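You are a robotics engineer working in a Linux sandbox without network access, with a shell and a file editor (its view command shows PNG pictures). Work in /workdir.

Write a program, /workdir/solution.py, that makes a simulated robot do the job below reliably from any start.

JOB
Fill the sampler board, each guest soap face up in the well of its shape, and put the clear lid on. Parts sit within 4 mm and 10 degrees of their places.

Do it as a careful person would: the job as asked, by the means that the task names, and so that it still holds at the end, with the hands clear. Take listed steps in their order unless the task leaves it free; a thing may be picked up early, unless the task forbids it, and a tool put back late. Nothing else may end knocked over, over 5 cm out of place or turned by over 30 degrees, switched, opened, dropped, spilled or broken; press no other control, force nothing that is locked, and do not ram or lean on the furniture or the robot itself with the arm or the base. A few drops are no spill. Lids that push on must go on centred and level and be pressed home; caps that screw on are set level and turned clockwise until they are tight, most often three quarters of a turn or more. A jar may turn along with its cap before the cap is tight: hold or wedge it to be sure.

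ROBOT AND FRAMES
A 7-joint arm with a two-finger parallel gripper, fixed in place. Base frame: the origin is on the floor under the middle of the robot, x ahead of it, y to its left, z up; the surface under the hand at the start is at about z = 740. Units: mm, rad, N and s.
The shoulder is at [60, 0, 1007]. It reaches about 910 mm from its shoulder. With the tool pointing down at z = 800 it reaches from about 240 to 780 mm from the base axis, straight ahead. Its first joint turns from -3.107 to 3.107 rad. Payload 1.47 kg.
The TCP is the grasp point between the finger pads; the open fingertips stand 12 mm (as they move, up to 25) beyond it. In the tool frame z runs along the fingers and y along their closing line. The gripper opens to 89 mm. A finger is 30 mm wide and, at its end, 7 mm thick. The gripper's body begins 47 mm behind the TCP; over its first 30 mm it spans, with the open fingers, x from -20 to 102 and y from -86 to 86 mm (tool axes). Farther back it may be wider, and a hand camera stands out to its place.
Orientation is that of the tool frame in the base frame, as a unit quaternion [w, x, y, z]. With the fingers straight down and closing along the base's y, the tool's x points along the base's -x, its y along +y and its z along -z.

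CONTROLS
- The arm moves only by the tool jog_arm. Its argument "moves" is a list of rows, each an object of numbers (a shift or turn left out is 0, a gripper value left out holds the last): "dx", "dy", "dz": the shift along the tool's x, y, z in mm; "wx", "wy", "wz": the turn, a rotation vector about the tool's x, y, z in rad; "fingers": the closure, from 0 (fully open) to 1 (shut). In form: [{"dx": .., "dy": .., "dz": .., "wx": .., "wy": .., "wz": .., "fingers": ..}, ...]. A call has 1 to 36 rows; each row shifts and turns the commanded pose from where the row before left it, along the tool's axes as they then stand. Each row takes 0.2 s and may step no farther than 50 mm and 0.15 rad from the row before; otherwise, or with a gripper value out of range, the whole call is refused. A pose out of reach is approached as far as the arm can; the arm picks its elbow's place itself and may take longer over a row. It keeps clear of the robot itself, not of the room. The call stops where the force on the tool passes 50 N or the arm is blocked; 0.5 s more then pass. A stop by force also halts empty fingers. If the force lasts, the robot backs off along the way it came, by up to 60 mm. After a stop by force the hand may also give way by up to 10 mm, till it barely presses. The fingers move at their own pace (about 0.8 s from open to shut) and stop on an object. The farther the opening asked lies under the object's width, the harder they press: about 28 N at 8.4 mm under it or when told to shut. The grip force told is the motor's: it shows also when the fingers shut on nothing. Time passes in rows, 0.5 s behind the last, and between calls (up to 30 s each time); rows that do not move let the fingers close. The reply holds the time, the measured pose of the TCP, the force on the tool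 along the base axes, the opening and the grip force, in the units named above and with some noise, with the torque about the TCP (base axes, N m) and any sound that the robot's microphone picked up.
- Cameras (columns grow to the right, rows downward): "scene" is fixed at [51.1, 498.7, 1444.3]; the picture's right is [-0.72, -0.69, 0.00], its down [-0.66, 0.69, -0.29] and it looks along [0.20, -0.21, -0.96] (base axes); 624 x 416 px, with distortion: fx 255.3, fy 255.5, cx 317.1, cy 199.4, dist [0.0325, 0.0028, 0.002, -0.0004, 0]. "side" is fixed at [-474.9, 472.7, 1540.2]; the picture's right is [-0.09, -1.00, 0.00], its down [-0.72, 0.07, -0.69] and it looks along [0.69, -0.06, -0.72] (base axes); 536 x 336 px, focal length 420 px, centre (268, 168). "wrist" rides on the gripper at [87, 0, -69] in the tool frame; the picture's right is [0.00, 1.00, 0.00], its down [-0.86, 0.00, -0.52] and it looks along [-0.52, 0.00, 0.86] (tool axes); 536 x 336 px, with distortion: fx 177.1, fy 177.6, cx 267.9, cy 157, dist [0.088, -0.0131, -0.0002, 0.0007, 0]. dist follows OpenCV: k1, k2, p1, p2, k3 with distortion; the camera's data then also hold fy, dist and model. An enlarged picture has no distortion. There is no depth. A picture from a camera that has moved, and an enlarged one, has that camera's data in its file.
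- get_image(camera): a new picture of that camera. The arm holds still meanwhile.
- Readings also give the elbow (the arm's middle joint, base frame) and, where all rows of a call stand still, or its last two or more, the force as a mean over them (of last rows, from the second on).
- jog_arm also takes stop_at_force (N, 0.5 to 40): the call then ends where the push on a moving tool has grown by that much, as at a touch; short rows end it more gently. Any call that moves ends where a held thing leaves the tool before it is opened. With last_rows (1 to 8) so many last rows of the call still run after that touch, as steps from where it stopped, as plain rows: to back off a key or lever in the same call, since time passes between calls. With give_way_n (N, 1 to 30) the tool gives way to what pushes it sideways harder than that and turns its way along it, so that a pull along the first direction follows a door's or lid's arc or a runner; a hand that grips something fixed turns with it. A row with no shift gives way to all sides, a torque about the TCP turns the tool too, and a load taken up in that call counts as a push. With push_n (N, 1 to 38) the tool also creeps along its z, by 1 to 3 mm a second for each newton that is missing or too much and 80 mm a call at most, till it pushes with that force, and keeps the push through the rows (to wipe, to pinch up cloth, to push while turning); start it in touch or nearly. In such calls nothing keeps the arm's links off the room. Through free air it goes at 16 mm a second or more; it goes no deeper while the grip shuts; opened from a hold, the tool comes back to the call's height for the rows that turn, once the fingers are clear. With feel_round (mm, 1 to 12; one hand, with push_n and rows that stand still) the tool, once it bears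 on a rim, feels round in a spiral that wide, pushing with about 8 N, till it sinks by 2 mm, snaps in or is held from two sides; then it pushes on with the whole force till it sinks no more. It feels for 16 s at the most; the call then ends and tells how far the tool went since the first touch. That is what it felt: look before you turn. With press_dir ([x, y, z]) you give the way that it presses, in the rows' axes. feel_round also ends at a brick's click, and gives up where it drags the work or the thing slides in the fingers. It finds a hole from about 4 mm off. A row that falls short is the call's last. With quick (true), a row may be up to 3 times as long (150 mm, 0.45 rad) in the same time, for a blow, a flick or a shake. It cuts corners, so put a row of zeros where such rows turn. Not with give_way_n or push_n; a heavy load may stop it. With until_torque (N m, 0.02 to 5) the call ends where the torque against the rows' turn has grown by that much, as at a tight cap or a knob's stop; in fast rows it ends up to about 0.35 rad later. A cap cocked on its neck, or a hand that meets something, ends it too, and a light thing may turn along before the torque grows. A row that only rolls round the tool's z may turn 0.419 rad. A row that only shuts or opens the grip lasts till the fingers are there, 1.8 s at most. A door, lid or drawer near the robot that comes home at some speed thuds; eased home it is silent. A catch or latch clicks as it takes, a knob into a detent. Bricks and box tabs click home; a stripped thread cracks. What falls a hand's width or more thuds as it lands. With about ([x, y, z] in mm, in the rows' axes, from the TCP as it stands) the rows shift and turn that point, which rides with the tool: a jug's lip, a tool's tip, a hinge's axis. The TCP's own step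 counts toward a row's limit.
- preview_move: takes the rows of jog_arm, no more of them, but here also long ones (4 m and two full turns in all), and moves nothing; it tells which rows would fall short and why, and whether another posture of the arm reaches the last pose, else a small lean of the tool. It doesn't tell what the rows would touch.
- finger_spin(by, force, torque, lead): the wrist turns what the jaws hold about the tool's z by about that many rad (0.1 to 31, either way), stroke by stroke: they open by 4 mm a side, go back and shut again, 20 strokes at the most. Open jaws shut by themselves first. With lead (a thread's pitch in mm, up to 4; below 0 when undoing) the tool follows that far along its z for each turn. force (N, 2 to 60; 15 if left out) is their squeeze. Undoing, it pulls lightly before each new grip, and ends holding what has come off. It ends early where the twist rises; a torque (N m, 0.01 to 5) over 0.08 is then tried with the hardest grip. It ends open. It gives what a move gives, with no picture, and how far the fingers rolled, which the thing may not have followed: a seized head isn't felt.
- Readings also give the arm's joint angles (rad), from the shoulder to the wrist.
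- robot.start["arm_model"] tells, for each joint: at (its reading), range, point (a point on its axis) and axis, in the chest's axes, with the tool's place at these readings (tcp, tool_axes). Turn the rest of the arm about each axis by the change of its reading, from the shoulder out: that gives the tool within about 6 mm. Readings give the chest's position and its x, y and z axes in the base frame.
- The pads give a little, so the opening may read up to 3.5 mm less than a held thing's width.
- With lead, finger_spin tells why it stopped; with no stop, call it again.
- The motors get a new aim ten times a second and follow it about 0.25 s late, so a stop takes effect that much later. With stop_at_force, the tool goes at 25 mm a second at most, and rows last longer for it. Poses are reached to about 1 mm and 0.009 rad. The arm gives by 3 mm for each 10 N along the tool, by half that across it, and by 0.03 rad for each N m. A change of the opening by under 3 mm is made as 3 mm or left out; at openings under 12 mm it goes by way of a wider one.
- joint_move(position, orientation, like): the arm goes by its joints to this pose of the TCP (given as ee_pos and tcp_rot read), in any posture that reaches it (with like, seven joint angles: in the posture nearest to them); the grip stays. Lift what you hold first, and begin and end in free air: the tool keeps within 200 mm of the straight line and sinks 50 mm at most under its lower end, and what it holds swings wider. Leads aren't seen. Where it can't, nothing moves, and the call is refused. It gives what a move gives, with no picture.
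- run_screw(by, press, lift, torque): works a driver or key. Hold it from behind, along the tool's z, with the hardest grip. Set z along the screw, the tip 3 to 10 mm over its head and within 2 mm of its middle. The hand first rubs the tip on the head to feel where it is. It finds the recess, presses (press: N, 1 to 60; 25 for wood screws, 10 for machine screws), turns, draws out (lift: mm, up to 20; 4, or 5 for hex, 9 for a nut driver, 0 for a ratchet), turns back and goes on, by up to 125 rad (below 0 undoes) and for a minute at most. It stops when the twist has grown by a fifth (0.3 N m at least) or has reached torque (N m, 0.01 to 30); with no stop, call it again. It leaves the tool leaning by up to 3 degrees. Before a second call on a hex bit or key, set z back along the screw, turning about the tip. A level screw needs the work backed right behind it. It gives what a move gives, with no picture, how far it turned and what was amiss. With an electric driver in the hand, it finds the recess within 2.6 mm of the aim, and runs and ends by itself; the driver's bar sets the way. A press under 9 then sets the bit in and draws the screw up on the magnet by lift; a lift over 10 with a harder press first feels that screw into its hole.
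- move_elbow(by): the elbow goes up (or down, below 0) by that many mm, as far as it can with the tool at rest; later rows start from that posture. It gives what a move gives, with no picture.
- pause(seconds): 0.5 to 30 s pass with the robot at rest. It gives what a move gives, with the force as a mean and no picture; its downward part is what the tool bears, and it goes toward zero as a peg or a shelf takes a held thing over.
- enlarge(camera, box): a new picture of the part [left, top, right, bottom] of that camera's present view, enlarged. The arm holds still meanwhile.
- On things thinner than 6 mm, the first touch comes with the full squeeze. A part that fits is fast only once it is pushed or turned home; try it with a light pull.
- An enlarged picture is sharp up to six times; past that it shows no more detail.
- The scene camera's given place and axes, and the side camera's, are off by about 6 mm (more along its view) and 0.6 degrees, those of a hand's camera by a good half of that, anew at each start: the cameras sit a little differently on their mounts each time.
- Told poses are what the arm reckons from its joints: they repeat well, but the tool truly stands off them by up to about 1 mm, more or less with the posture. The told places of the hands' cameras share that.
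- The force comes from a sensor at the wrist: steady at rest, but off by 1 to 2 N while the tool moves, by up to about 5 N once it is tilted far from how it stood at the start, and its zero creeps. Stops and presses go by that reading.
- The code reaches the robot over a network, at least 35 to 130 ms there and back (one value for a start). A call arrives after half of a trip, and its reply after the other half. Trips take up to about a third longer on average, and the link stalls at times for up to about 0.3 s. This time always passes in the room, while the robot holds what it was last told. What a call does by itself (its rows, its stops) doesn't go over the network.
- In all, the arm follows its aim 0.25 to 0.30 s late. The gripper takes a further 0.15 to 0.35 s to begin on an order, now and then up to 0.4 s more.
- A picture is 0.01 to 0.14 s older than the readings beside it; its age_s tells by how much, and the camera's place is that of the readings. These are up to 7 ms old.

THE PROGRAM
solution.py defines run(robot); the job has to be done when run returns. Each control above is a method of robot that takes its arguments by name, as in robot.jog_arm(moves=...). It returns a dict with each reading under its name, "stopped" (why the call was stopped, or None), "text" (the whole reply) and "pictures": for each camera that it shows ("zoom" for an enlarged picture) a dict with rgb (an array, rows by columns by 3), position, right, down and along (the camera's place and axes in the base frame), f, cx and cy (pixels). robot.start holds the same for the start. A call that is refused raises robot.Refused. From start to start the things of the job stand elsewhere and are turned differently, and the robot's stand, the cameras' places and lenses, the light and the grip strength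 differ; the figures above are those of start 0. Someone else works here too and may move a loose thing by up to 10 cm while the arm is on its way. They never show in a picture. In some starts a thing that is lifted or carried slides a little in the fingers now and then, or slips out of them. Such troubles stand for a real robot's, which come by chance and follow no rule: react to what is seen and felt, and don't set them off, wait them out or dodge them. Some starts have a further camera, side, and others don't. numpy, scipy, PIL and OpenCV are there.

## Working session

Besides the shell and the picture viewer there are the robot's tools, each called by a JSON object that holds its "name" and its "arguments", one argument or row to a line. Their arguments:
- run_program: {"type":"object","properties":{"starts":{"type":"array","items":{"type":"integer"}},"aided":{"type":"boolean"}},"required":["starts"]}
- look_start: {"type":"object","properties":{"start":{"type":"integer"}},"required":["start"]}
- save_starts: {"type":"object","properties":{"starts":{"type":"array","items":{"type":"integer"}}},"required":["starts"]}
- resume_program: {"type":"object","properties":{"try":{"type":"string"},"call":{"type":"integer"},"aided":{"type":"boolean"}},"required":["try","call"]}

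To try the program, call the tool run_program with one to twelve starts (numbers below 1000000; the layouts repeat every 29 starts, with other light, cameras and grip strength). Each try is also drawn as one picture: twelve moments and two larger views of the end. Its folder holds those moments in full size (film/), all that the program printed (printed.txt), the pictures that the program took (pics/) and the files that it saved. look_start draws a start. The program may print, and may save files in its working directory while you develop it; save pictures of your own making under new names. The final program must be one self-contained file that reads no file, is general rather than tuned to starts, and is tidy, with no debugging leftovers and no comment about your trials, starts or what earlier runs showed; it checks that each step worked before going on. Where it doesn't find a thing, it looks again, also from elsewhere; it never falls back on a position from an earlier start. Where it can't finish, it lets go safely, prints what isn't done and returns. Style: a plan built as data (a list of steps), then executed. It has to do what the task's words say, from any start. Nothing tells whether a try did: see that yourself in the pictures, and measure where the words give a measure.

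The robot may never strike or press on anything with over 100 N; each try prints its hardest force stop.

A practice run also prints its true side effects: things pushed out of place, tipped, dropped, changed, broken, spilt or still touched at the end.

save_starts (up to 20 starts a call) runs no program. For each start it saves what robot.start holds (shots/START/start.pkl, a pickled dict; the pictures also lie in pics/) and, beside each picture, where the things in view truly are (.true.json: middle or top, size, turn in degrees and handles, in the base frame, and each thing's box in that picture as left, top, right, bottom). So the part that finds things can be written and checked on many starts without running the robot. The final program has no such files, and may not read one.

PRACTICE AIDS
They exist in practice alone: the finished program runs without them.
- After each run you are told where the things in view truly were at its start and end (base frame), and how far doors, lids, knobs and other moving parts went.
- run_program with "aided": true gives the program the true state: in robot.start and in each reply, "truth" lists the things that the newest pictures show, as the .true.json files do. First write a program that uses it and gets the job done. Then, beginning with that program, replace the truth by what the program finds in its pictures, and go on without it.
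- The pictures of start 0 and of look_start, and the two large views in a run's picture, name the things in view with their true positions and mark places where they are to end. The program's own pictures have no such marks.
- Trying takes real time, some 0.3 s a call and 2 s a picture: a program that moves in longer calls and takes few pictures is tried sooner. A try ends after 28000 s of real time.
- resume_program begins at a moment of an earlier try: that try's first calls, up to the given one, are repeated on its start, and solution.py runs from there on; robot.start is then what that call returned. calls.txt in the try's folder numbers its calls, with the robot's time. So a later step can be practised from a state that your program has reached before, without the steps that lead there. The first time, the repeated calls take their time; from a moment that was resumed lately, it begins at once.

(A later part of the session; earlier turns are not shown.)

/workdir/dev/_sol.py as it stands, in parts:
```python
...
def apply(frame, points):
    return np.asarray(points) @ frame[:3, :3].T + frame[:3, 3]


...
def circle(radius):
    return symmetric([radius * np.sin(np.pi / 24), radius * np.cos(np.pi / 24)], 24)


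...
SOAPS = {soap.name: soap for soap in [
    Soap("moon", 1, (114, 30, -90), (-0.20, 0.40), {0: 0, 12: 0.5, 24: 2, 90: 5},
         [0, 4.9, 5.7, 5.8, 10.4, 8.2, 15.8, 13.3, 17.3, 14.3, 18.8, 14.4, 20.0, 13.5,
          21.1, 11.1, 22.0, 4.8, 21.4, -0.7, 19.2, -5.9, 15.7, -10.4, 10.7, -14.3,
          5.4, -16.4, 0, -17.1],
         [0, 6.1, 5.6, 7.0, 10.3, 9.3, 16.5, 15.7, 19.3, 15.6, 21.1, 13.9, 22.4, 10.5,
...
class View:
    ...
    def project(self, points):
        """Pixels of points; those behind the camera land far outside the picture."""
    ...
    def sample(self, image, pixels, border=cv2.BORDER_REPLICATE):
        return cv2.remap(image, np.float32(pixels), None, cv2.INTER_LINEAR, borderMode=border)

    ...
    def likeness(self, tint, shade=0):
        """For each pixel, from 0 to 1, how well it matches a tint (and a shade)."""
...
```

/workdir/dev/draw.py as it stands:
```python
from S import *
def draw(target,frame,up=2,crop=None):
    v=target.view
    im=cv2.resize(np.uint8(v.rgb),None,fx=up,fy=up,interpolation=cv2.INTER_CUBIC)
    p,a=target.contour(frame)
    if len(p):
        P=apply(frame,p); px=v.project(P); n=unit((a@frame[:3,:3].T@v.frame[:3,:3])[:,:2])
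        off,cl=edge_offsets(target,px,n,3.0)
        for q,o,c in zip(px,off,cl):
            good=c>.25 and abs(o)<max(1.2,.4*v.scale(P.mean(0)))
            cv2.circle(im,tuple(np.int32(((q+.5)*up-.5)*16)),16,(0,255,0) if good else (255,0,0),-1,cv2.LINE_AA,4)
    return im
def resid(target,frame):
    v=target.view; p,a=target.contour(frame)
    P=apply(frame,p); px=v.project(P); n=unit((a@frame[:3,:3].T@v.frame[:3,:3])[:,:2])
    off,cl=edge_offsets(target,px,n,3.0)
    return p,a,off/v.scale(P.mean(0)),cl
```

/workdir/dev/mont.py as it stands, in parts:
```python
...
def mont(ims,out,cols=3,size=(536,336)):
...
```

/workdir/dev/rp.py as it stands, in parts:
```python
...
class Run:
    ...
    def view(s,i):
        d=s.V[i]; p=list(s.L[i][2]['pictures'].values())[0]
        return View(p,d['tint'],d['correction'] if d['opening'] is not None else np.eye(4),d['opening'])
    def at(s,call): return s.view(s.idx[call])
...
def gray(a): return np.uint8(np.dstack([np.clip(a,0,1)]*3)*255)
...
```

```bash
cd /workdir/dev && cat ../runs/008_start13/printed.txt | head -330 | cut -c1-200
```

```text
done: look over the table
   [2] fit see_board      q 1.00 n 769 [-1.76  1.13 -0.89 -2.61  5.72 24.66]
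   [4] fit see_board      q 1.00 n 779 [-0.32 -0.06  0.35  0.34  0.81 -0.63]
   [6] fit see_board      q 1.00 n 940 [  2.88  -3.69  -0.18  -6.89 -10.3    0.47]
   [8] fit see_board      q 1.00 n 851 [-0.53 -0.03  1.44  1.04  0.07  0.71]
   [10] fit see_board      q 1.00 n 922 [ 1.43  6.25 -2.28 16.47  4.69 -1.74]
   [12] fit see_board      q 1.00 n 947 [ 1.08  0.76  0.65  3.02 -0.51  0.99]
   [12] solve_mount (array([ 0.92, -0.58, -2.3 ,  7.02,  0.63, -5.99]), array([492.12,  19.07, 740.57]), np.float64(3.7), np.float64(0.69))
done: measure the board
   [17] fit measure        q 1.00 n 161 [-0.03 -0.01  0.12  0.01 -0.04 -3.62]
   [20] fit measure        q 0.94 n 160 [ 0.64  0.04  0.55 -0.02 -0.02 -6.07]
   [20] pick_soap ('moon', array([ 652.34, -110.59,  740.53]), 'lean 0.00 width 44.0 opening 43.9 roll 1.22', array([-0.06,  0.14,  0.1 , -4.12,  0.12,  5.12]))
   [23] fit measure_held   q 0.94 n 161 [ 0.06  0.03  0.06 -0.57 -1.54  1.  ]
   [23] fit see_board      q 1.00 n 386 [ 0.58 -0.25 -0.02 -0.32 -0.52 -0.62]
   [25] fit measure_held   q 0.88 n 160 [ 0.06 -0.04  0.1  -0.86 10.18 -0.23]
   [25] fit see_board      q 0.99 n  79 [-0.19  0.12  0.11 -0.07 -0.28  0.41]
   [25] misfit 0.19 [ 0.16 -0.03 14.8   1.56  7.06  0.92]
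   [29] fit is_seated      q 1.00 n  81 [ 0.88 -0.17 -0.3   0.11  0.94 -1.35]
done: seat the moon soap
   [34] fit measure        q 0.99 n 162 [-0.12  0.2  -0.04  0.05 -0.01  1.03]
   [37] fit measure        q 0.91 n 158 [ 0.36  0.25 -0.08  0.08 -0.04  3.31]
   [37] pick_soap ('star', array([ 348.44, -141.08,  740.59]), 'lean 0.00 width 38.8 opening 38.9 roll 0.37', array([ 0.11, -0.24,  0.53,  2.38,  3.07, -5.54]))
   [40] fit measure_held   q 0.92 n 154 [-0.16  0.14 -0.07 13.07  8.15 -8.94]
   [40] fit see_board      q 0.99 n 565 [-0.07  0.14 -0.12  0.31  0.24  0.08]
   [42] fit measure_held   q 0.92 n 154 [ 0.03  0.01 -0.04  1.16 -4.32 -1.18]
   [42] fit see_board      q 0.99 n 111 [ 0.04  0.2  -0.05  0.02 -0.05  0.47]
   [42] misfit 0.80 [ 0.5   0.61 14.97  1.27 -0.68  0.43]
   [44] fit measure_held   q 0.92 n 154 [-0.02 -0.02 -0.02 -1.02 -0.11  0.89]
   [44] fit see_board      q 0.99 n 112 [-0.03  0.04 -0.01  0.   -0.04  0.54]
   [44] misfit 0.80 [ 0.52  0.59 14.96  0.25 -0.75  0.83]
   [46] fit measure_held   q 0.91 n 153 [-0.   -0.   -0.   -0.98 -0.05  1.01]
   [46] fit see_board      q 1.00 n 111 [-0.05  0.02  0.05 -0.01  0.02  0.35]
   [46] misfit 0.86 [ 0.58  0.58 15.01 -0.72 -0.83  1.49]
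   [48] fit measure_held   q 0.90 n 160 [ 0.   -0.   -0.    0.64 -0.17 -0.18]
   [48] fit see_board      q 1.00 n 111 [-0.01  0.02 -0.   -0.02 -0.01  0.19]
   [48] misfit 0.85 [ 0.6   0.58 15.01 -0.06 -0.99  1.07]
   [50] fit measure_held   q 0.91 n 153 [ 0.03 -0.01  0.03 -1.22 -0.09  0.51]
   [50] fit see_board      q 1.00 n 111 [-0.    0.01 -0.   -0.02 -0.01  0.15]
   [50] misfit 0.88 [ 0.63  0.57 15.04 -1.27 -1.07  1.47]
   [52] stop: stopped in row 12: the force on the tool changed by as much as was asked; the commanded pose now lies on the r [-0.3, -0.1, 0.3] 38.9
   [52] short [ 0.11 -0.63  1.44 -1.66 -1.25  1.56]
   [55] fit is_seated      q 1.00 n  67 [ 0.29 -0.5  -0.1   0.38  0.17  7.19]
done: seat the star soap
   [60] fit measure        q 1.00 n 153 [ 0.11 -0.22 -0.2   0.02  0.02  0.34]
   [63] fit measure        q 0.92 n 153 [-0.4   0.4  -0.26  0.03  0.    2.34]
   [63] pick_soap ('triangle', array([250.37, 309.21, 740.36]), 'lean 0.00 width 36.7 opening 36.8 roll -0.92', array([-0.37,  0.05,  0.58, -3.73,  1.26,  0.08]))
   [66] fit measure_held   q 0.99 n 119 [-0.18 -0.   -0.07  6.84  9.59 -0.26]
   [66] fit see_board      q 1.00 n 563 [ 0.21 -0.79 -0.27  0.34 -0.72 -1.84]
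   [68] fit measure_held   q 0.98 n 153 [-0.21  0.07 -0.23 -2.14 -1.76 -1.9 ]
   [68] fit see_board      q 0.94 n 128 [ 0.01  0.17  0.14 -0.04  0.08  0.24]
   [68] misfit 0.57 [-0.26 -0.47 14.12 -1.68 -3.44 -1.46]
   [69] stop: stopped in row 12: the force on the tool changed by as much as was asked; the commanded pose now lies on the r [0.0, -0.1, 0.4] 36.8
   [69] short [-0.31 -0.69  1.29 -0.57 -0.54  1.09]
   [72] fit is_seated      q 1.00 n  82 [ 0.32 -0.36 -0.07 -0.28  0.64  5.4 ]
done: seat the triangle soap
   [77] fit measure        q 1.00 n 152 [-0.17 -0.36 -0.19 -0.04 -0.03 -2.84]
   [80] fit measure        q 0.89 n 144 [ 0.26 -0.29  0.01 -0.15 -0.05  0.63]
   [80] pick_soap ('heart', array([481.43, 319.41, 740.22]), 'lean 0.00 width 35.7 opening 35.5 roll 0.04', array([-0.56, -0.17,  0.28,  2.04, -1.08, -1.75]))
   [83] fit measure_held   q 0.97 n 146 [-0.09 -0.13  0.09 -9.71 12.37  6.62]
   [83] fit see_board      q 1.00 n 420 [-0.17  0.06  0.23  0.43  0.58  0.37]
   [85] fit measure_held   q 0.88 n 145 [  0.1   -0.26   0.21 -11.15  -0.49   0.94]
   [85] fit see_board      q 0.96 n  48 [ 0.06 -0.07 -0.01 -0.02  0.05 -0.  ]
   [85] misfit 1.24 [  1.17  -0.13  14.14 -10.97  -4.6    2.98]
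   [87] fit measure_held   q 0.89 n 145 [ 0.   -0.06  0.04 -3.18 -0.49  0.21]
   [87] fit see_board      q 0.98 n  51 [ 0.16  0.04 -0.03  0.01 -0.01 -0.41]
   [87] misfit 1.30 [ 1.22  0.19 14.15 -2.2  -1.55  3.68]
   [89] fit measure_held   q 0.88 n 145 [ 0.03 -0.03  0.04 -1.18 -0.85 -0.01]
   [89] fit see_board      q 0.98 n  51 [-0.02  0.    0.04 -0.01  0.05 -0.22]
   [89] misfit 1.25 [ 1.17  0.14 14.15 -3.34 -2.48  3.85]
   [91] fit measure_held   q 0.89 n 145 [-0.03  0.05 -0.05  1.78  0.4  -0.1 ]
   [91] fit see_board      q 0.98 n  51 [ 0.07 -0.02 -0.01  0.01  0.   -0.1 ]
   [91] misfit 1.26 [ 1.17  0.19 14.11 -1.57 -2.08  3.85]
   [93] fit measure_held   q 0.89 n 145 [ 0.01 -0.01  0.01  0.45  0.43  0.4 ]
   [93] fit see_board      q 1.00 n  50 [-0.    0.05  0.02 -0.01  0.02 -0.39]
   [93] misfit 1.05 [ 0.9   0.33 14.    2.68  5.94 -4.14]
   [95] stop: stopped in row 12: the force on the tool changed by as much as was asked; the commanded pose now lies on the r [-0.3, 0.0, 0.7] 35.5
   [95] short [-0.02  0.31  1.47 -2.7  -1.02 -1.98]
   [98] fit is_seated      q 1.00 n  84 [  0.5    0.05  -0.28  -0.37   1.29 -22.18]
done: seat the heart soap
   [103] fit measure        q 1.00 n 152 [-0.16  0.   -0.23 -0.05  0.02 -0.57]
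   [106] fit measure        q 1.00 n 126 [ 0.11  0.53 -0.11  0.12 -0.06  3.89]
   [106] pick_soap ('hexagon', array([269.53, -15.43, 740.2 ]), 'lean 0.00 width 36.4 opening 36.4 roll -0.45', array([-0.64,  0.17,  0.51, -2.52,  1.3 , -3.66]))
   [109] fit measure_held   q 0.82 n 125 [-0.07  0.24  0.11 21.01 17.62 -7.07]
   [109] fit see_board      q 1.00 n 478 [-0.35  0.57 -0.26 -0.19 -0.23  0.21]
   [111] fit measure_held   q 0.88 n 125 [-0.04  0.11  0.06  5.19  4.49 -5.1 ]
   [111] fit see_board      q 1.00 n  85 [ 0.05 -0.27  0.21 -0.02  0.   -0.3 ]
   [111] misfit 0.93 [ 0.56 -0.48 14.52  4.3   3.95 -9.47]
   [113] fit measure_held   q 0.86 n 125 [0.01 0.01 0.02 0.02 0.34 0.39]
   [113] fit see_board      q 1.00 n  87 [ 0.13  0.11 -0.19 -0.01 -0.05 -0.22]
   [113] misfit 0.90 [ 0.74 -0.5  14.46  0.56 -3.69 -0.16]
   [115] fit measure_held   q 0.86 n 125 [-0.01  0.   -0.01  0.57 -1.03  0.74]
   [115] fit see_board      q 1.00 n  87 [ 0.01  0.02 -0.05  0.   -0.08 -0.19]
   [115] misfit 0.90 [ 0.72 -0.52 14.4   1.09 -4.58  0.71]
   [117] fit measure_held   q 0.83 n 125 [ 0.    0.03  0.01  2.63  1.2  -2.16]
   [117] fit see_board      q 1.00 n  87 [-0.   -0.   -0.01 -0.   -0.06 -0.14]
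   [117] misfit 0.89 [ 0.72 -0.48 14.43  3.72 -3.33 -1.32]
   [119] fit measure_held   q 0.86 n 125 [-0.   -0.05 -0.01 -2.9  -0.4   1.22]
   [119] fit see_board      q 1.00 n  88 [-0.05 -0.04 -0.01  0.06 -0.06 -0.03]
   [119] misfit 1.00 [ 0.61 -0.78 14.3  -6.73  0.4  -0.29]
   [121] stop: stopped in row 12: the force on the tool changed by as much as was asked; the commanded pose now lies on the r [-0.2, -0.1, 0.6] 36.4
   [121] short [-0.42  0.39  1.61  4.51  4.45 -0.23]
   [124] fit is_seated      q 1.00 n  81 [-0.17  0.87 -0.07 -0.62 -0.21  7.23]
done: seat the hexagon soap
   [129] fit measure        q 0.98 n 151 [-0.19  0.13  0.3   0.   -0.01 -2.25]
   [132] fit measure        q 0.88 n 129 [ 0.16 -0.27 -0.19 -0.   -0.03 -1.36]
   [132] pick_soap ('clover', array([602.96, 166.3 , 740.46]), 'lean 0.00 width 34.4 opening 34.4 roll 0.14', array([-0.34,  0.07,  0.26,  0.03, -0.04,  3.53]))
   [135] fit measure_held   q 0.89 n 141 [-0.12  0.01 -0.08 -9.17 -0.08  3.62]
   [135] fit see_board      q 1.00 n 257 [-0.35 -0.15  0.08  0.47  0.78  1.99]
   [137] fit measure_held   q 0.81 n 140 [ 0.09 -0.04  0.06 -0.78 -3.1   1.55]
   [137] fit see_board      q 1.00 n  53 [ 0.22  0.11 -0.04  0.02  0.03  0.24]
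   [137] misfit 0.49 [ 0.42 -0.04 14.95 -1.69 -8.24  3.53]
   [138] stop: stopped in row 12: the force on the tool changed by as much as was asked; the commanded pose now lies on the r [-0.3, 0.1, 0.4] 34.4
   [138] short [ 0.41 -0.53  1.9  -1.12 -4.13  0.38]
   [141] fit is_seated      q 1.00 n  70 [ 0.58 -0.21 -0.04  0.34  0.47 -0.56]
done: seat the clover soap
   [146] fit measure        q 1.00 n 149 [ 0.03  0.11 -0.05 -0.03 -0.04  0.95]
   [149] fit measure        q 0.76 n 122 [ 0.13 -0.23  0.05 -0.05 -0.06 -4.57]
   [149] fit measure        q 0.10 n 115 [ 1.88  2.65  0.02 -0.    0.   65.35]
   [149] fit measure        q 0.73 n 124 [ -0.17  -0.21  -0.21   0.01  -0.04 583.6 ]
   [149] fit measure        q 0.76 n 122 [  0.13  -0.23   0.05  -0.05  -0.06 295.6 ]
   [149] fit measure        q 0.81 n 116 [   0.18   -0.22    0.11   -0.05   -0.05 -302.04]
   [149] fit measure        q 0.13 n  83 [   1.1    -0.87    0.     -0.     -0.   -120.1 ]
   [149] fit measure        q 0.51 n  71 [ -0.86   0.92  -0.01  -0.    -0.   198.69]
   [149] pick_soap ('diamond', array([369.19, 453.22, 740.72]), 'lean 0.00 width 28.9 opening 28.8 roll 0.03', array([-0.08, -0.01,  0.3 ,  0.68,  1.65,  2.68]))
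   [152] fit measure_held   q 0.92 n 114 [ -0.24  -0.44  -0.08 -22.19  34.56  -0.59]
   [152] fit see_board      q 1.00 n 346 [-0.03 -0.17  0.09 -0.14 -0.64 -1.25]
   [154] fit measure_held   q 0.81 n 116 [  0.05  -0.01  -0.12  -3.56 -17.88   6.5 ]
   [154] fit see_board      q 1.00 n  42 [ 0.13 -0.09 -0.04 -0.03  0.01 -0.29]
   [154] misfit 1.02 [  0.44   0.75  14.18  -4.31 -18.53   9.37]
   [156] fit measure_held   q 0.79 n 116 [ 0.05 -0.02  0.01  0.21 -2.38  1.17]
   [156] fit measure_held   q 0.80 n 114 [   4.41    8.05   -1.13  193.96 -103.46    5.2 ]
   [156] fit measure_held   q 0.84 n 114 [  2.08   3.43   0.91 175.34 -89.78  13.11]
   [156] fit measure_held   q 0.39 n 113 [ -1.9   -0.4  -10.1  -27.78  13.38 109.69]
   [156] fit measure_held   q 0.81 n 115 [   4.35    7.84    4.94  189.89 -101.44    8.56]
   [156] fit measure_held   q 0.80 n 110 [ 0.06  0.03 -0.01  5.55 -6.77 -0.88]
   [156] fit measure_held   q 0.80 n 112 [-2.34 -4.4   1.82  6.43 -9.04 -0.34]
   [156] fit measure_held   q 0.81 n 115 [ 2.41  4.28  2.18 -0.8  -2.27  2.06]
   [156] fit measure_held   q 0.80 n 109 [ -0.04  -0.06   5.99  10.5  -12.69  -2.29]
   [156] fit measure_held   q 0.70 n 121 [  -4.09   -7.8    -1.13 -175.54   77.06  -10.76]
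   [156] fit measure_held   q 0.74 n 116 [  -6.59  -12.36    0.63 -182.83   83.68   -8.93]
   [156] fit measure_held   q 0.67 n 123 [  -1.68   -3.34    1.1  -167.24   69.93  -13.44]
   [156] fit measure_held   q 0.70 n 122 [  -4.22   -7.98    4.86 -175.98   77.27  -10.65]
   [156] fit see_board      q 0.93 n  42 [-0.01  0.05  0.11 -0.12 -0.11  0.18]
   [156] misfit 1.46 [  1.12   0.13  14.49 -41.8   25.31  12.87]
   [158] fit measure_held   q 0.81 n 113 [  0.09   0.35  -0.07  32.73 -24.15  -8.48]
   [158] fit see_board      q 1.00 n  47 [-0.02  0.05  0.02 -0.07 -0.07  0.16]
   [158] misfit 1.08 [  0.86   0.42  14.25  31.82 -19.82  -5.95]
   [160] fit measure_held   q 0.82 n 114 [ 0.07  0.1   0.03  9.59 -6.75 -0.87]
   [160] fit see_board      q 1.00 n  46 [ 0.14 -0.03 -0.04 -0.07  0.04  0.06]
   [160] misfit 0.71 [  0.62  -0.24  14.14  10.3  -10.64   2.14]
   [162] fit measure_held   q 0.77 n 106 [-0.01  0.1  -0.08 10.7  -9.9  -5.3 ]
   [162] fit measure_held   q 0.74 n 110 [   4.34    8.13   -1.24  203.06 -109.09   -2.73]
   [162] fit measure_held   q 0.76 n 111 [   1.99    3.77    0.63  210.   -114.93   -3.11]
   [162] fit measure_held   q 0.38 n 114 [ -2.56   0.06  -9.86 -11.96  50.68  70.59]
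   [162] fit measure_held   q 0.77 n 112 [   4.32    7.98    4.82  204.12 -109.71   -1.72]
   [162] fit measure_held   q 0.67 n 122 [  0.04   0.16  -0.06  16.06 -15.48  -6.31]
   [162] fit measure_held   q 0.68 n 121 [ -2.38  -4.28   1.77  16.36 -15.75  -6.35]
   [162] fit measure_held   q 0.68 n 121 [  2.41   4.48   2.09  15.95 -15.73  -6.25]
   [162] fit measure_held   q 0.74 n 111 [ -0.03  -0.04   5.94  14.69 -14.37  -5.5 ]
   [162] fit measure_held   q 0.69 n 121 [  -4.03   -7.65   -1.08 -164.41   66.98  -13.2 ]
   [162] fit measure_held   q 0.68 n 122 [  -6.44  -12.07    0.76 -162.91   65.46  -13.69]
   [162] fit measure_held   q 0.68 n 122 [  -1.77   -3.39    0.99 -168.56   73.05  -13.28]
   [162] fit measure_held   q 0.69 n 121 [  -4.23   -7.94    4.81 -171.19   75.51  -12.38]
   [162] fit see_board      q 0.98 n  46 [-0.01  0.05 -0.   -0.07 -0.04  0.14]
   [162] misfit 0.50 [ 0.29  0.29 14.09 14.49 -6.6  -4.36]
   [163] stop: stopped in row 11: the force on the tool changed by as much as was asked; the commanded pose now lies on the r [-0.5, 0.1, 0.4] 28.8
   [163] short [0.48 0.42 1.92 2.79 2.3  2.32]
   [166] fit is_seated      q 1.00 n  87 [  0.24   0.23  -0.07  -0.18  -0.02 -13.88]
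done: seat the diamond soap
seat the square soap: the square was not found
   [228] fit measure        q 0.00 n 158 [0. 0. 0. 0. 0. 0.]
   [228] fit measure        q 0.00 n 158 [0. 0. 0. 0. 0. 0.]
   [228] fit measure        q 0.00 n 158 [ 0.  0.  0.  0. -0.  0.]
   [228] fit measure        q 0.00 n 158 [0. 0. 0. 0. 0. 0.]
   [228] fit measure        q 0.00 n 158 [0. 0. 0. 0. 0. 0.]
   [228] fit measure        q 0.00 n 158 [0. 0. 0. 0. 0. 0.]
   [228] fit measure        q 0.00 n 158 [0. 0. 0. 0. 0. 0.]
seat the square soap: the square has been moved
   [237] fit measure        q 0.92 n 158 [-0.25 -0.13 -0.41  0.01 -0.05  0.77]
   [240] fit measure        q 0.95 n  88 [ 0.23 -0.29  0.01 -0.02  0.01  3.12]
   [240] pick_soap ('square', array([410.48, 347.94, 740.32]), 'lean 0.00 width 34.0 opening 34.0 roll 0.00', array([-0.99,  0.02,  0.36, -0.52,  1.78, -1.03]))
   [243] fit measure_held   q 0.51 n  88 [ -0.8   -0.11  -0.71   9.87 -29.39  -9.62]
   [243] fit measure_held   q 0.45 n 114 [ -12.24   -7.02  -14.74 -153.22  183.07  149.42]
   [243] fit measure_held   q 0.48 n 110 [ -4.39   0.27  -3.38  45.67 110.4  -57.77]
   [243] fit measure_held   q 0.44 n 114 [  -7.9    -6.6   -12.94 -145.52  202.84  137.09]
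   [243] fit measure_held   q 0.47 n 113 [ -2.83   0.36  -0.25  30.94 225.39 -43.65]
   [243] fit measure_held   q 0.49 n  99 [ -3.56  -0.5   -2.97  33.19 -39.94 -40.52]
   [243] fit measure_held   q 0.44 n 111 [ -9.59  -0.97  -1.78  32.27  10.02 -40.65]
   [243] fit measure_held   q 0.52 n 102 [   1.06   -0.62   -1.14   26.65 -181.67  -20.82]
   [243] fit measure_held   q 0.46 n 103 [ -3.82  -0.32   2.88  43.78  -4.28 -54.54]
   [243] fit measure_held   q 0.49 n  92 [ -6.94  -0.71   1.28  62.09  26.5  -77.25]
   [243] fit measure_held   q 0.55 n  94 [   1.3    -2.77   18.22 -279.75 -375.72  764.21]
   [243] fit measure_held   q 0.51 n  92 [ -2.11  -0.49   3.22  64.33  16.97 -81.13]
   [243] fit measure_held   q 0.53 n 100 [-13.02  -1.86   2.12   1.79  91.33  -1.37]
   [243] fit see_board      q 0.94 n 256 [ 0.25 -0.17  0.04  0.06  0.22  0.93]
   [244] short [ 2.02 -4.52  6.01  1.8  -3.77 -8.07]
   [245] fit measure_held   q 0.42 n  96 [ -1.    -1.09   0.73 -27.2  -13.95  17.19]
   [245] fit measure_held   q 0.94 n 134 [ -14.35   17.75   -1.84 -284.4  -122.31 -826.59]
   [245] fit measure_held   q 0.79 n 100 [ -18.43   11.81    3.5  -291.02 -153.65 -738.28]
   [245] fit measure_held   q 0.39 n 109 [   2.71   -3.22   -4.61   60.55 -151.18  364.38]
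   [245] fit measure_held   q 0.44 n  97 [ -10.2     3.04    6.2  -341.77 -108.27 -365.35]
   [245] fit measure_held   q 0.94 n 133 [ -18.82   21.86   -0.97  -47.14  -25.94 -793.47]
   [245] fit measure_held   q 0.19 n  97 [  -8.42   -8.63   13.35  -72.46   42.83 -689.75]
   [245] fit measure_held   q 0.39 n 111 [ -6.44  -1.54  -1.22 -10.75 -10.66 127.08]
   [245] fit measure_held   q 0.93 n 134 [ -16.18   19.63    3.95  -48.13  -26.57 -784.74]
   [245] fit measure_held   q 0.00 n  42 [-0.06 -0.08 -0.5   2.    0.17 -5.9 ]
   [245] fit measure_held   q 0.07 n  68 [ -2.63  -6.32  -1.17   5.72  -6.16 104.83]
   [245] fit measure_held   q 0.00 n  44 [0. 0. 0. 0. 0. 0.]
   [245] fit measure_held   q 0.86 n 126 [ -17.54   18.95    1.32  110.34 -138.35 -804.39]
   [245] fit see_board      q 0.78 n 114 [-0.34 -0.24 -0.16  0.18 -0.61 -0.48]
   [245] fit see_board      q 0.00 n   0 [0. 0. 0. 0. 0. 0.]
   [245] fit see_board      q 0.00 n   0 [0. 0. 0. 0. 0. 0.]
   [245] misfit 42.61 [ -16.16   18.19   19.86  -45.25  -27.84 -849.08]
   [246] short [-0.88  4.8   0.21  2.43 -1.57  1.39]
   [247] fit measure_held   q 0.47 n 129 [ -1.38  -0.86   1.16 -83.01  -3.66 -21.14]
   [247] fit measure_held   q 0.23 n 124 [  -0.     -0.3    -3.73  -77.18    3.15 -122.46]
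   [247] fit measure_held   q 0.35 n 110 [  -4.08   -7.41   -2.6  -103.31 -204.8   313.05]
   [247] fit measure_held   q 0.32 n  98 [  11.22    3.61   -3.92  -39.35   13.32 -272.68]
   [247] fit measure_held   q 0.37 n 106 [  -5.51    7.67   -2.62   -3.53  -74.3  -431.75]
   [247] fit measure_held   q 0.27 n 103 [  -1.34    9.8    -3.09   94.24 -197.93 -654.27]
   [247] fit measure_held   q 0.54 n 111 [ -10.56    6.58    3.33   12.91  -46.09 -580.45]
   [247] fit measure_held   q 0.37 n 114 [   3.46    5.22   -1.44  -21.12  -55.95 -434.31]
   [247] fit measure_held   q 0.57 n 110 [   1.1     5.73    2.15   -5.03 -238.82 -494.06]
   [247] fit measure_held   q 0.11 n  97 [   1.94    2.32    3.63   60.9   -10.57 -229.69]
   [247] fit measure_held   q 0.00 n  37 [ 0.    0.   -0.02  4.95  0.34 12.42]
   [247] fit measure_held   q 0.11 n 113 [ -1.48   4.99  -0.21 207.94  17.63 123.15]
   [247] fit measure_held   q 0.05 n  43 [ -0.18  -4.51   2.16  -3.12  -0.83 -40.37]
   [247] fit see_board      q 0.00 n  18 [ 0.  0.  0. -0.  0.  0.]
   [247] fit see_board      q 0.00 n   0 [0. 0. 0. 0. 0. 0.]
   [247] fit see_board      q 0.00 n   0 [0. 0. 0. 0. 0. 0.]
seat the square soap: the board is not to be seen
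   [248] short [-1.4  -0.2  -6.14 -5.8   2.27  1.97]
   [250] stop: stopped in row 6: the force on the tool changed by as much as was asked; the commanded pose now lies on the ro [-1.3, -1.2, 2.2] 34.0
   [250] short [ 0.23 -0.16  6.95  5.97  2.13  4.83]
   [257] fit measure        q 1.00 n 140 [ 0.22  0.61  0.03 -0.02  0.01  2.65]
   [260] fit measure        q 0.83 n 132 [-0.03 -0.22  0.06  0.02  0.07 -6.67]
   [260] fit measure        q 0.47 n 126 [ -0.39   0.79  -0.06   0.02   0.03 706.7 ]
   [260] fit measure        q 0.83 n 131 [ -0.02  -0.22   0.06   0.01   0.06 592.42]
   [260] fit measure        q 0.84 n 131 [ -0.02  -0.22   0.06   0.01   0.07 292.86]
   [260] fit measure        q 0.83 n 132 [  -0.02   -0.22    0.06    0.01    0.07 -306.8 ]
   [260] fit measure        q 0.83 n 132 [  -0.02   -0.22    0.06    0.01    0.06 -606.72]
   [260] fit measure        q 0.42 n 123 [   1.53   -2.41   -0.07    0.      0.02 -510.69]
   [260] pick_soap ('drop', array([ 254.3 , -151.69,  740.65]), 'lean 0.00 width 29.0 opening 28.8 roll 0.89', array([-0.72,  0.06,  0.49,  0.77,  2.1 ,  5.51]))
   [263] fit measure_held   q 0.92 n 125 [ 0.04  0.27 -0.21 15.76  0.05  1.08]
   [263] fit see_board      q 1.00 n 283 [ 8.09  6.22  0.26  0.1   0.34 34.39]
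   [265] fit measure_held   q 0.93 n 125 [-0.07  0.13 -0.1   3.09  3.27 -0.48]
   [265] fit see_board      q 1.00 n 108 [0.04 0.15 0.11 0.03 0.01 0.22]
   [265] misfit 0.62 [-0.04  0.62 32.06  2.99  3.21  0.37]
   [269] fit is_seated      q 1.00 n  67 [ 0.67 -0.02 -0.02  0.21  0.72  4.25]
done: seat the drop soap
   [274] fit measure        q 1.00 n 145 [ 0.05  0.27 -0.16  0.02 -0.02 -3.52]
   [277] fit measure        q 0.72 n 145 [ 0.43  0.85 -0.17 -0.01 -0.03  1.37]
   [277] fit measure        q 0.06 n  79 [-0.78  0.87  0.03  0.   -0.   79.84]
   [277] fit measure        q 0.72 n 145 [  0.43   0.85  -0.17  -0.01  -0.03 601.29]
   [277] fit measure        q 0.72 n 145 [  0.43   0.85  -0.17  -0.01  -0.03 301.32]
   [277] fit measure        q 0.72 n 145 [   0.43    0.85   -0.17   -0.02   -0.03 -298.55]
   [277] fit measure        q 0.72 n 145 [   0.43    0.85   -0.17   -0.01   -0.02 -598.41]
   [277] fit measure        q 0.25 n 109 [  -1.69   -0.28    0.01   -0.02    0.02 -573.93]
   [277] pick_soap ('oval', array([455.45, 200.5 , 740.27]), 'lean 0.00 width 28.0 opening 28.1 roll -1.21', array([-0.91, -0.05,  0.66,  3.69,  1.28, -2.16]))
   [280] fit measure_held   q 0.65 n 145 [ 0.02 -0.11 -0.02 -4.75 -1.03  0.06]
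   [280] fit measure_held   q 0.57 n 145 [  -0.28    7.28    0.68 -255.69  -41.9    11.76]
   [280] fit measure_held   q 0.72 n 129 [ -0.34   3.9    0.15 216.74  18.54   2.9 ]
   [280] fit measure_held   q 0.39 n 131 [ -0.65  16.85   3.14  -8.83 -50.23   0.93]
   [280] fit measure_held   q 0.67 n 134 [ -0.66   8.83   4.11 215.18  -4.6   21.74]
   [280] fit measure_held   q 0.65 n 145 [ 0.01 -0.16 -0.06 -7.31  0.88 -1.04]
   [280] fit measure_held   q 0.65 n 145 [ 0.47 -5.13  1.94 -6.97  0.9  -1.04]
   [280] fit measure_held   q 0.72 n 131 [-0.42  4.78  1.9  -7.81 -6.66  2.96]
   [280] fit measure_held   q 0.69 n 135 [  0.11  -0.18   5.91  -7.64 -18.55  10.42]
   [280] fit measure_held   q 0.69 n 132 [   0.87   -9.36   -0.75 -236.61  -19.35   -2.26]
   [280] fit measure_held   q 0.26 n 139 [  -1.48    6.52   17.32 -161.34  -65.47   92.58]
   [280] fit measure_held   q 0.68 n 135 [   0.42   -4.38    1.25 -236.52  -23.45   -0.97]
   [280] fit measure_held   q 0.25 n 145 [  1.55  -4.58 -17.36 -43.16 -32.91 122.07]
   [280] fit see_board      q 1.00 n 202 [ 0.37  0.57 -0.36 -0.5  -0.36 -0.31]
   [282] fit measure_held   q 0.66 n 131 [-0.01  0.25  0.26 14.33 -3.4   2.85]
   [282] fit measure_held   q 0.53 n 126 [  -3.03   12.26    3.08 -109.42   80.29    8.35]
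   [282] fit measure_held   q 0.62 n 134 [ -0.23   4.48   0.53 243.45  -0.64  20.84]
   [282] fit measure_held   q 0.61 n 145 [  -1.34   12.54    3.31 -246.53  -16.83   -3.47]
   [282] fit measure_held   q 0.67 n 129 [ -0.95   9.32   4.68 243.4   24.15   1.23]
   [282] fit measure_held   q 0.63 n 134 [  0.17   0.28   0.28  15.63 -26.26  17.5 ]
   [282] fit measure_held   q 0.66 n 131 [  0.73  -4.69   2.17  14.07 -40.65  28.16]
   [282] fit measure_held   q 0.67 n 129 [-0.58  5.23  2.48 18.06  5.94 -2.6 ]
   [282] fit measure_held   q 0.63 n 134 [  0.15   0.1    6.28  15.71 -26.46  17.86]
   [282] fit measure_held   q 0.64 n 134 [   0.98   -8.97   -0.53 -213.21  -42.09    8.17]
   [282] fit measure_held   q 0.64 n 135 [   1.42  -14.01    1.31 -213.19  -38.37    6.51]
   [282] fit measure_held   q 0.64 n 135 [   0.46   -4.07    1.62 -213.42  -35.99    5.28]
   [282] fit measure_held   q 0.64 n 135 [   0.93   -9.17    5.46 -213.42  -37.79    6.11]
   [282] fit see_board      q 0.80 n  32 [-0.11 -0.12  0.04  0.06 -0.06  0.09]
   [282] misfit 1.02 [ 0.8  -0.58 15.24 -5.28 -2.89 -1.56]
   [284] fit measure_held   q 0.65 n 131 [-0.    0.35  0.29 19.77 -0.2   0.69]
   [284] fit measure_held   q 0.48 n 141 [  -2.01   10.67    2.03 -135.63   39.55    4.62]
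   [284] fit measure_held   q 0.65 n 134 [ -0.66   4.69   0.64 250.03  48.09 -21.23]
   [284] fit measure_held   q 0.52 n 141 [  -0.37   12.7     2.38 -185.22  -42.15   54.47]
   [284] fit measure_held   q 0.62 n 134 [ -0.65   9.39   4.63 246.07  -4.19  25.56]
   [284] fit measure_held   q 0.63 n 134 [  0.21   0.4    0.31  21.69 -28.12  19.17]
   [284] fit measure_held   q 0.63 n 133 [  0.73  -4.58   2.2   21.38 -36.91  26.39]
   [284] fit measure_held   q 0.63 n 134 [ -0.29   5.32   2.48  21.94 -25.13  17.33]
   [284] fit measure_held   q 0.63 n 134 [  0.2    0.2    6.3   21.12 -28.76  19.49]
   [284] fit measure_held   q 0.64 n 133 [   1.08   -8.78   -0.39 -204.98  -53.33   14.25]
   [284] fit measure_held   q 0.64 n 133 [   1.55  -13.82    1.45 -204.89  -53.4    14.08]
   [284] fit measure_held   q 0.66 n 131 [   0.02   -3.62    2.03 -198.43   22.15  -17.82]
   [284] fit measure_held   q 0.63 n 134 [   1.05   -9.      5.58 -205.65  -50.36   12.64]
   [284] fit see_board      q 0.75 n  30 [ 0.   -0.07  0.01  0.04 -0.02 -0.03]
   [284] fit see_board      q 0.03 n  99 [-0.08 -0.03 -0.03 -0.02  0.02  0.11]
   [284] fit see_board      q 0.00 n   0 [0. 0. 0. 0. 0. 0.]
   [284] misfit 1.14 [  0.37   0.61  16.21  45.34  40.66 -22.57]
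   [286] fit measure_held   q 0.65 n 131 [  0.25  -0.36  -0.33 -14.12 -26.63  13.81]
   [286] fit measure_held   q 0.57 n 124 [  -3.14   11.39    2.01 -149.58   54.27   36.88]
   [286] fit measure_held   q 0.57 n 128 [  0.47   2.93  -0.55 167.2  -65.93  87.01]
   [286] fit measure_held   q 0.58 n 123 [  -3.77   16.35    3.86 -146.92   53.02   35.42]
   [286] fit measure_held   q 0.59 n 132 [ -0.29   7.79   3.23 171.63 -60.05  78.89]
   [286] fit measure_held   q 0.60 n 134 [  0.64  -0.59  -0.52 -25.5  -68.94  41.52]
   [286] fit measure_held   q 0.50 n 121 [  0.26  -2.75   3.67   2.7  -70.35  90.89]
   [286] fit measure_held   q 0.61 n 135 [ -0.1    4.35   1.36 -25.41 -59.42  33.83]
   [286] fit measure_held   q 0.55 n 123 [ -0.3    1.88   7.32   6.55 -82.58  88.84]
   [286] fit measure_held   q 0.59 n 128 [   0.52   -8.34    0.   -216.66   19.38  -17.52]
   [286] fit measure_held   q 0.56 n 126 [   1.33  -11.4     3.51 -181.77 -113.14   56.6 ]
   [286] fit measure_held   q 0.59 n 128 [  -0.14   -3.42    1.88 -218.91   18.91  -18.31]
   [286] fit measure_held   q 0.52 n 128 [   0.86   -7.3     6.69 -198.17 -114.44   48.04]
   [286] fit see_board      q 1.00 n  40 [ 0.   -0.05 -0.07  0.06  0.01  0.06]
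   [286] misfit 1.74 [  1.29  -0.75  14.49 -11.01 -31.06  12.22]
   [288] fit measure_held   q 0.65 n 133 [ 0.09 -0.15 -0.11 -6.02 -7.23  3.58]
   [288] fit measure_held   q 0.57 n 123 [-2.71 13.15  1.98 33.76 65.89 21.8 ]
   [288] fit measure_held   q 0.52 n 143 [   0.32    2.29    2.78 -261.76  -52.74   26.61]
   [288] fit measure_held   q 0.44 n 141 [ -2.43  16.46   3.26 -47.61  21.24  33.04]
   [288] fit measure_held   q 0.47 n 132 [  0.09   6.81   3.83 -53.82 -65.23  98.9 ]
   [288] fit measure_held   q 0.63 n 136 [  0.21  -0.22  -0.17  -8.88 -20.98  12.82]
   [288] fit measure_held   q 0.56 n 130 [  0.91  -4.74   2.18  -6.43 -62.91  49.45]
   [288] fit measure_held   q 0.59 n 145 [ -0.45   4.75   1.84  -8.87 -10.73   5.74]
   [288] fit measure_held   q 0.66 n 134 [  0.19  -0.26   5.81 -11.04 -33.35  21.02]
   [288] fit measure_held   q 0.64 n 134 [   1.27   -9.2    -0.75 -236.22  -60.05   12.28]
```

```bash
cd /workdir/dev && cat mont.py && cat > t1.py <<'E'
from rp import *
R=Run(8); ims=[]
s=SOAPS['square']
for c in (169,226,243):
    v=R.at(c)
    ims+= [(c,np.uint8(v.rgb)),('like',gray(v.likeness(s.tint,s.shade))),('light',gray(v.light/2+0.75))]
    m=(v.light<-0.5)
    print(c,np.median(v.tint[m],0),np.percentile(v.tint[m],[10,90],axis=0),np.median(v.light[m]),v.table_tint)
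mont(ims,'/workdir/v/a.png',cols=3)
E
python3 t1.py
```

```text
import pickle,numpy as np,cv2,sys
def mont(ims,out,cols=3,size=(536,336)):
    o=[]
    for n,a in ims:
        im=np.zeros((size[1],size[0],3),np.uint8)
        if a.shape[1]>size[0] or a.shape[0]>size[1]:
            s=min(size[0]/a.shape[1],size[1]/a.shape[0]); a=cv2.resize(a,None,fx=s,fy=s,interpolation=cv2.INTER_AREA)
        a=a[:size[1],:size[0]]
        im[:a.shape[0],:a.shape[1]]=a[:,:,::-1]
        cv2.putText(im,str(n),(5,18),0,0.55,(0,0,255),2); o.append(im)
    while len(o)%cols: o.append(o[0]*0)
    cv2.imwrite(out,np.vstack([np.hstack(o[r:r+cols]) for r in range(0,len(o),cols)]))
if __name__=='__main__':
    L=pickle.load(open(sys.argv[1]+'/log.pkl','rb'))
    a,b=int(sys.argv[2]),int(sys.argv[3])
    mont([(l[0],list(l[1]['pictures'].values())[0]['rgb']) for l in L[a:b]],'v/a.png')
169 [0.104 0.13 ] [[ 0.026 -0.008]
 [ 0.122  0.15 ]] -0.6186397 [-0.12  -0.112]
226 [0.1   0.128] [[ 0.016 -0.028]
 [ 0.12   0.149]] -0.6100323 [-0.12  -0.112]
243 [0.146 0.041] [[ 0.093 -0.384]
 [ 0.374  0.131]] -1.1366844 [-0.12  -0.112]
```

View /workdir/v/a.png

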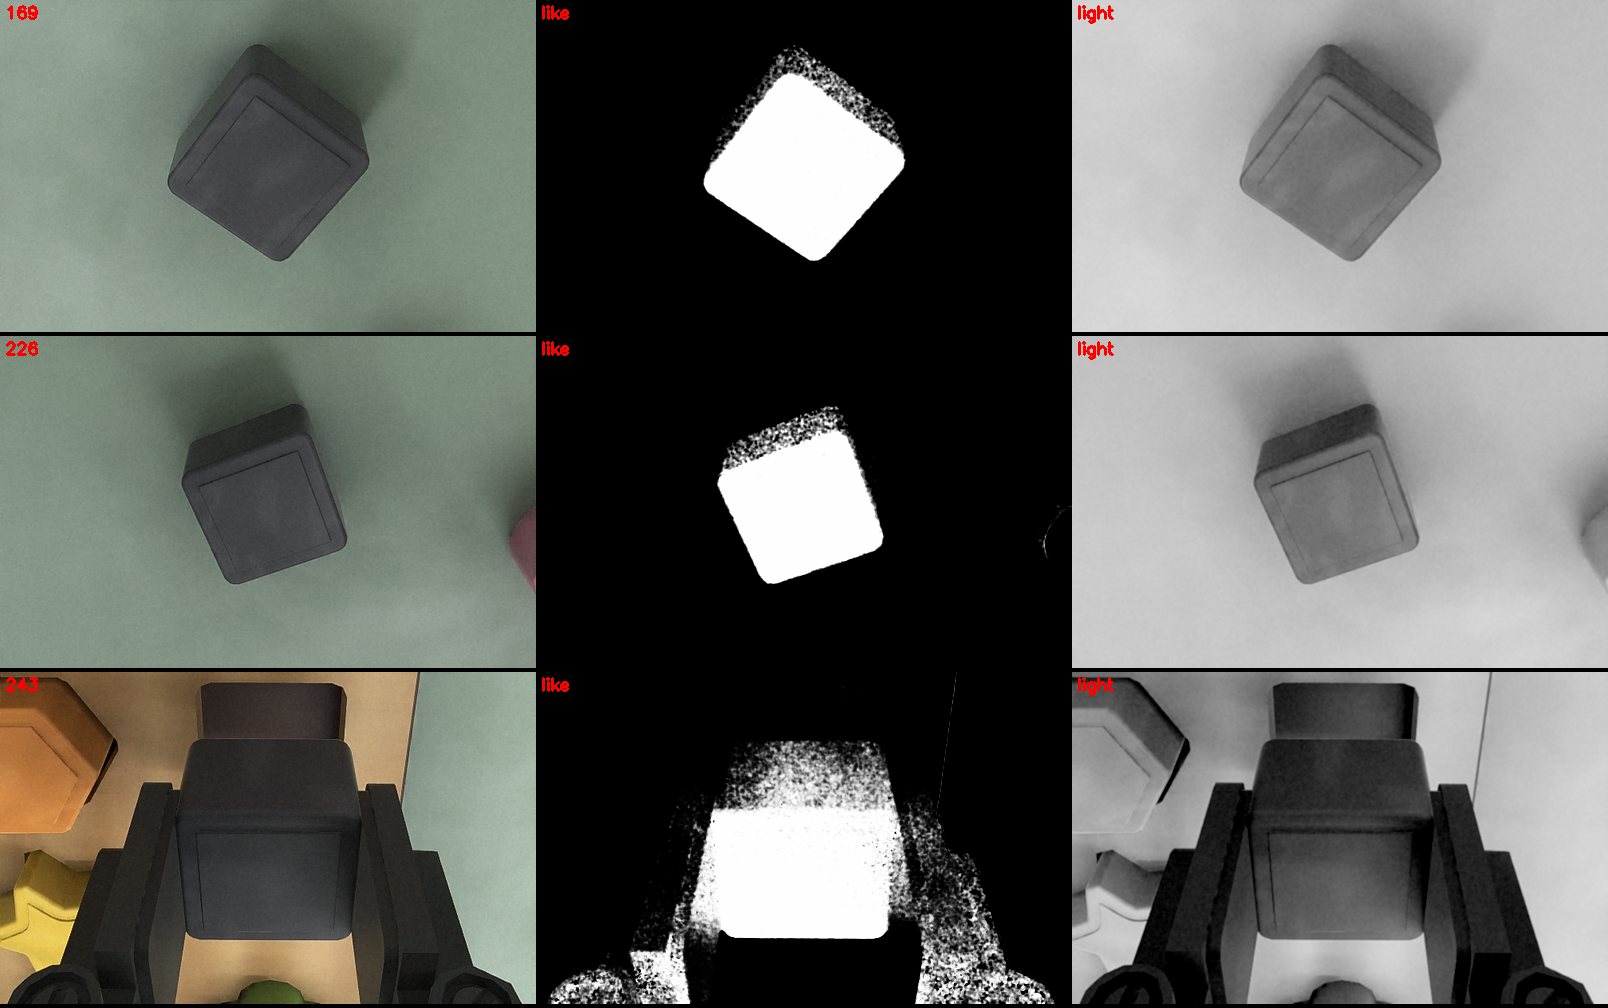

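```bash
cd /workdir/dev && ls ../runs && cat > t2.py <<'E'
from rp import *
R=Run(8); ims=[]
# rectified top faces of each soap from the 'measure' views
seen=set()
for f in R.fits:
    if f['who']=='measure' and f['kind'].startswith('soap') and f['quality']>0.9:
        n=f['vars']['soap']
        if n in seen: continue
        seen.add(n)
        v=R.view(f['views'][0]); s=SOAPS[n]
        g=np.arange(-28,28,0.14); X,Y=np.meshgrid(g,-g)
        P=apply(f['frame'],np.c_[X.ravel(),Y.ravel(),np.full(X.size,24.)])
        im=v.sample(v.rgb,v.project(P).reshape(*X.shape,2))
        L=np.log(im.mean(2)+6); L=L-cv2.GaussianBlur(L,(0,0),6)
        im=gray(0.5+L*4)
        o=np.c_[(s.outline[:,0]+28)/0.14,(28-s.outline[:,1])/0.14]
        cv2.polylines(im,[np.int32(o*16)],True,(255,0,0),1,cv2.LINE_AA,4)
        m=np.zeros(L.shape,np.uint8); cv2.fillPoly(m,[np.int32(o*16)],1,shift=4)
        d=ndimage.distance_transform_edt(m)*0.14
        for c in cv2.findContours(np.uint8(d>4),cv2.RETR_LIST,cv2.CHAIN_APPROX_NONE)[0]:
            for p in c[::8,0]: cv2.circle(im,tuple(p),1,(0,200,0),-1)
        ims.append((n,im))
mont(ims,'/workdir/v/a.png',cols=4,size=(400,400))
# noise against level
v=R.at(243); r=v.rgb; hp=r-cv2.GaussianBlur(r,(0,0),2.0); lv=cv2.GaussianBlur(r,(0,0),2.0)
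for a in range(10,230,20):
    m=(lv>a)&(lv<a+20)
    if m.sum()>200: print(a,1.48*np.median(np.abs(hp[m])))
E
python3 t2.py
```

```text
002_start1
004_start0
005_start13
006_start13
007_start14
008_start13
10 2.61778
30 2.3392863
50 2.2518535
70 2.891393
90 2.9684968
110 2.5067081
130 2.3137872
150 2.0661082
170 2.1114435
190 2.2326803
210 3.4471946
```

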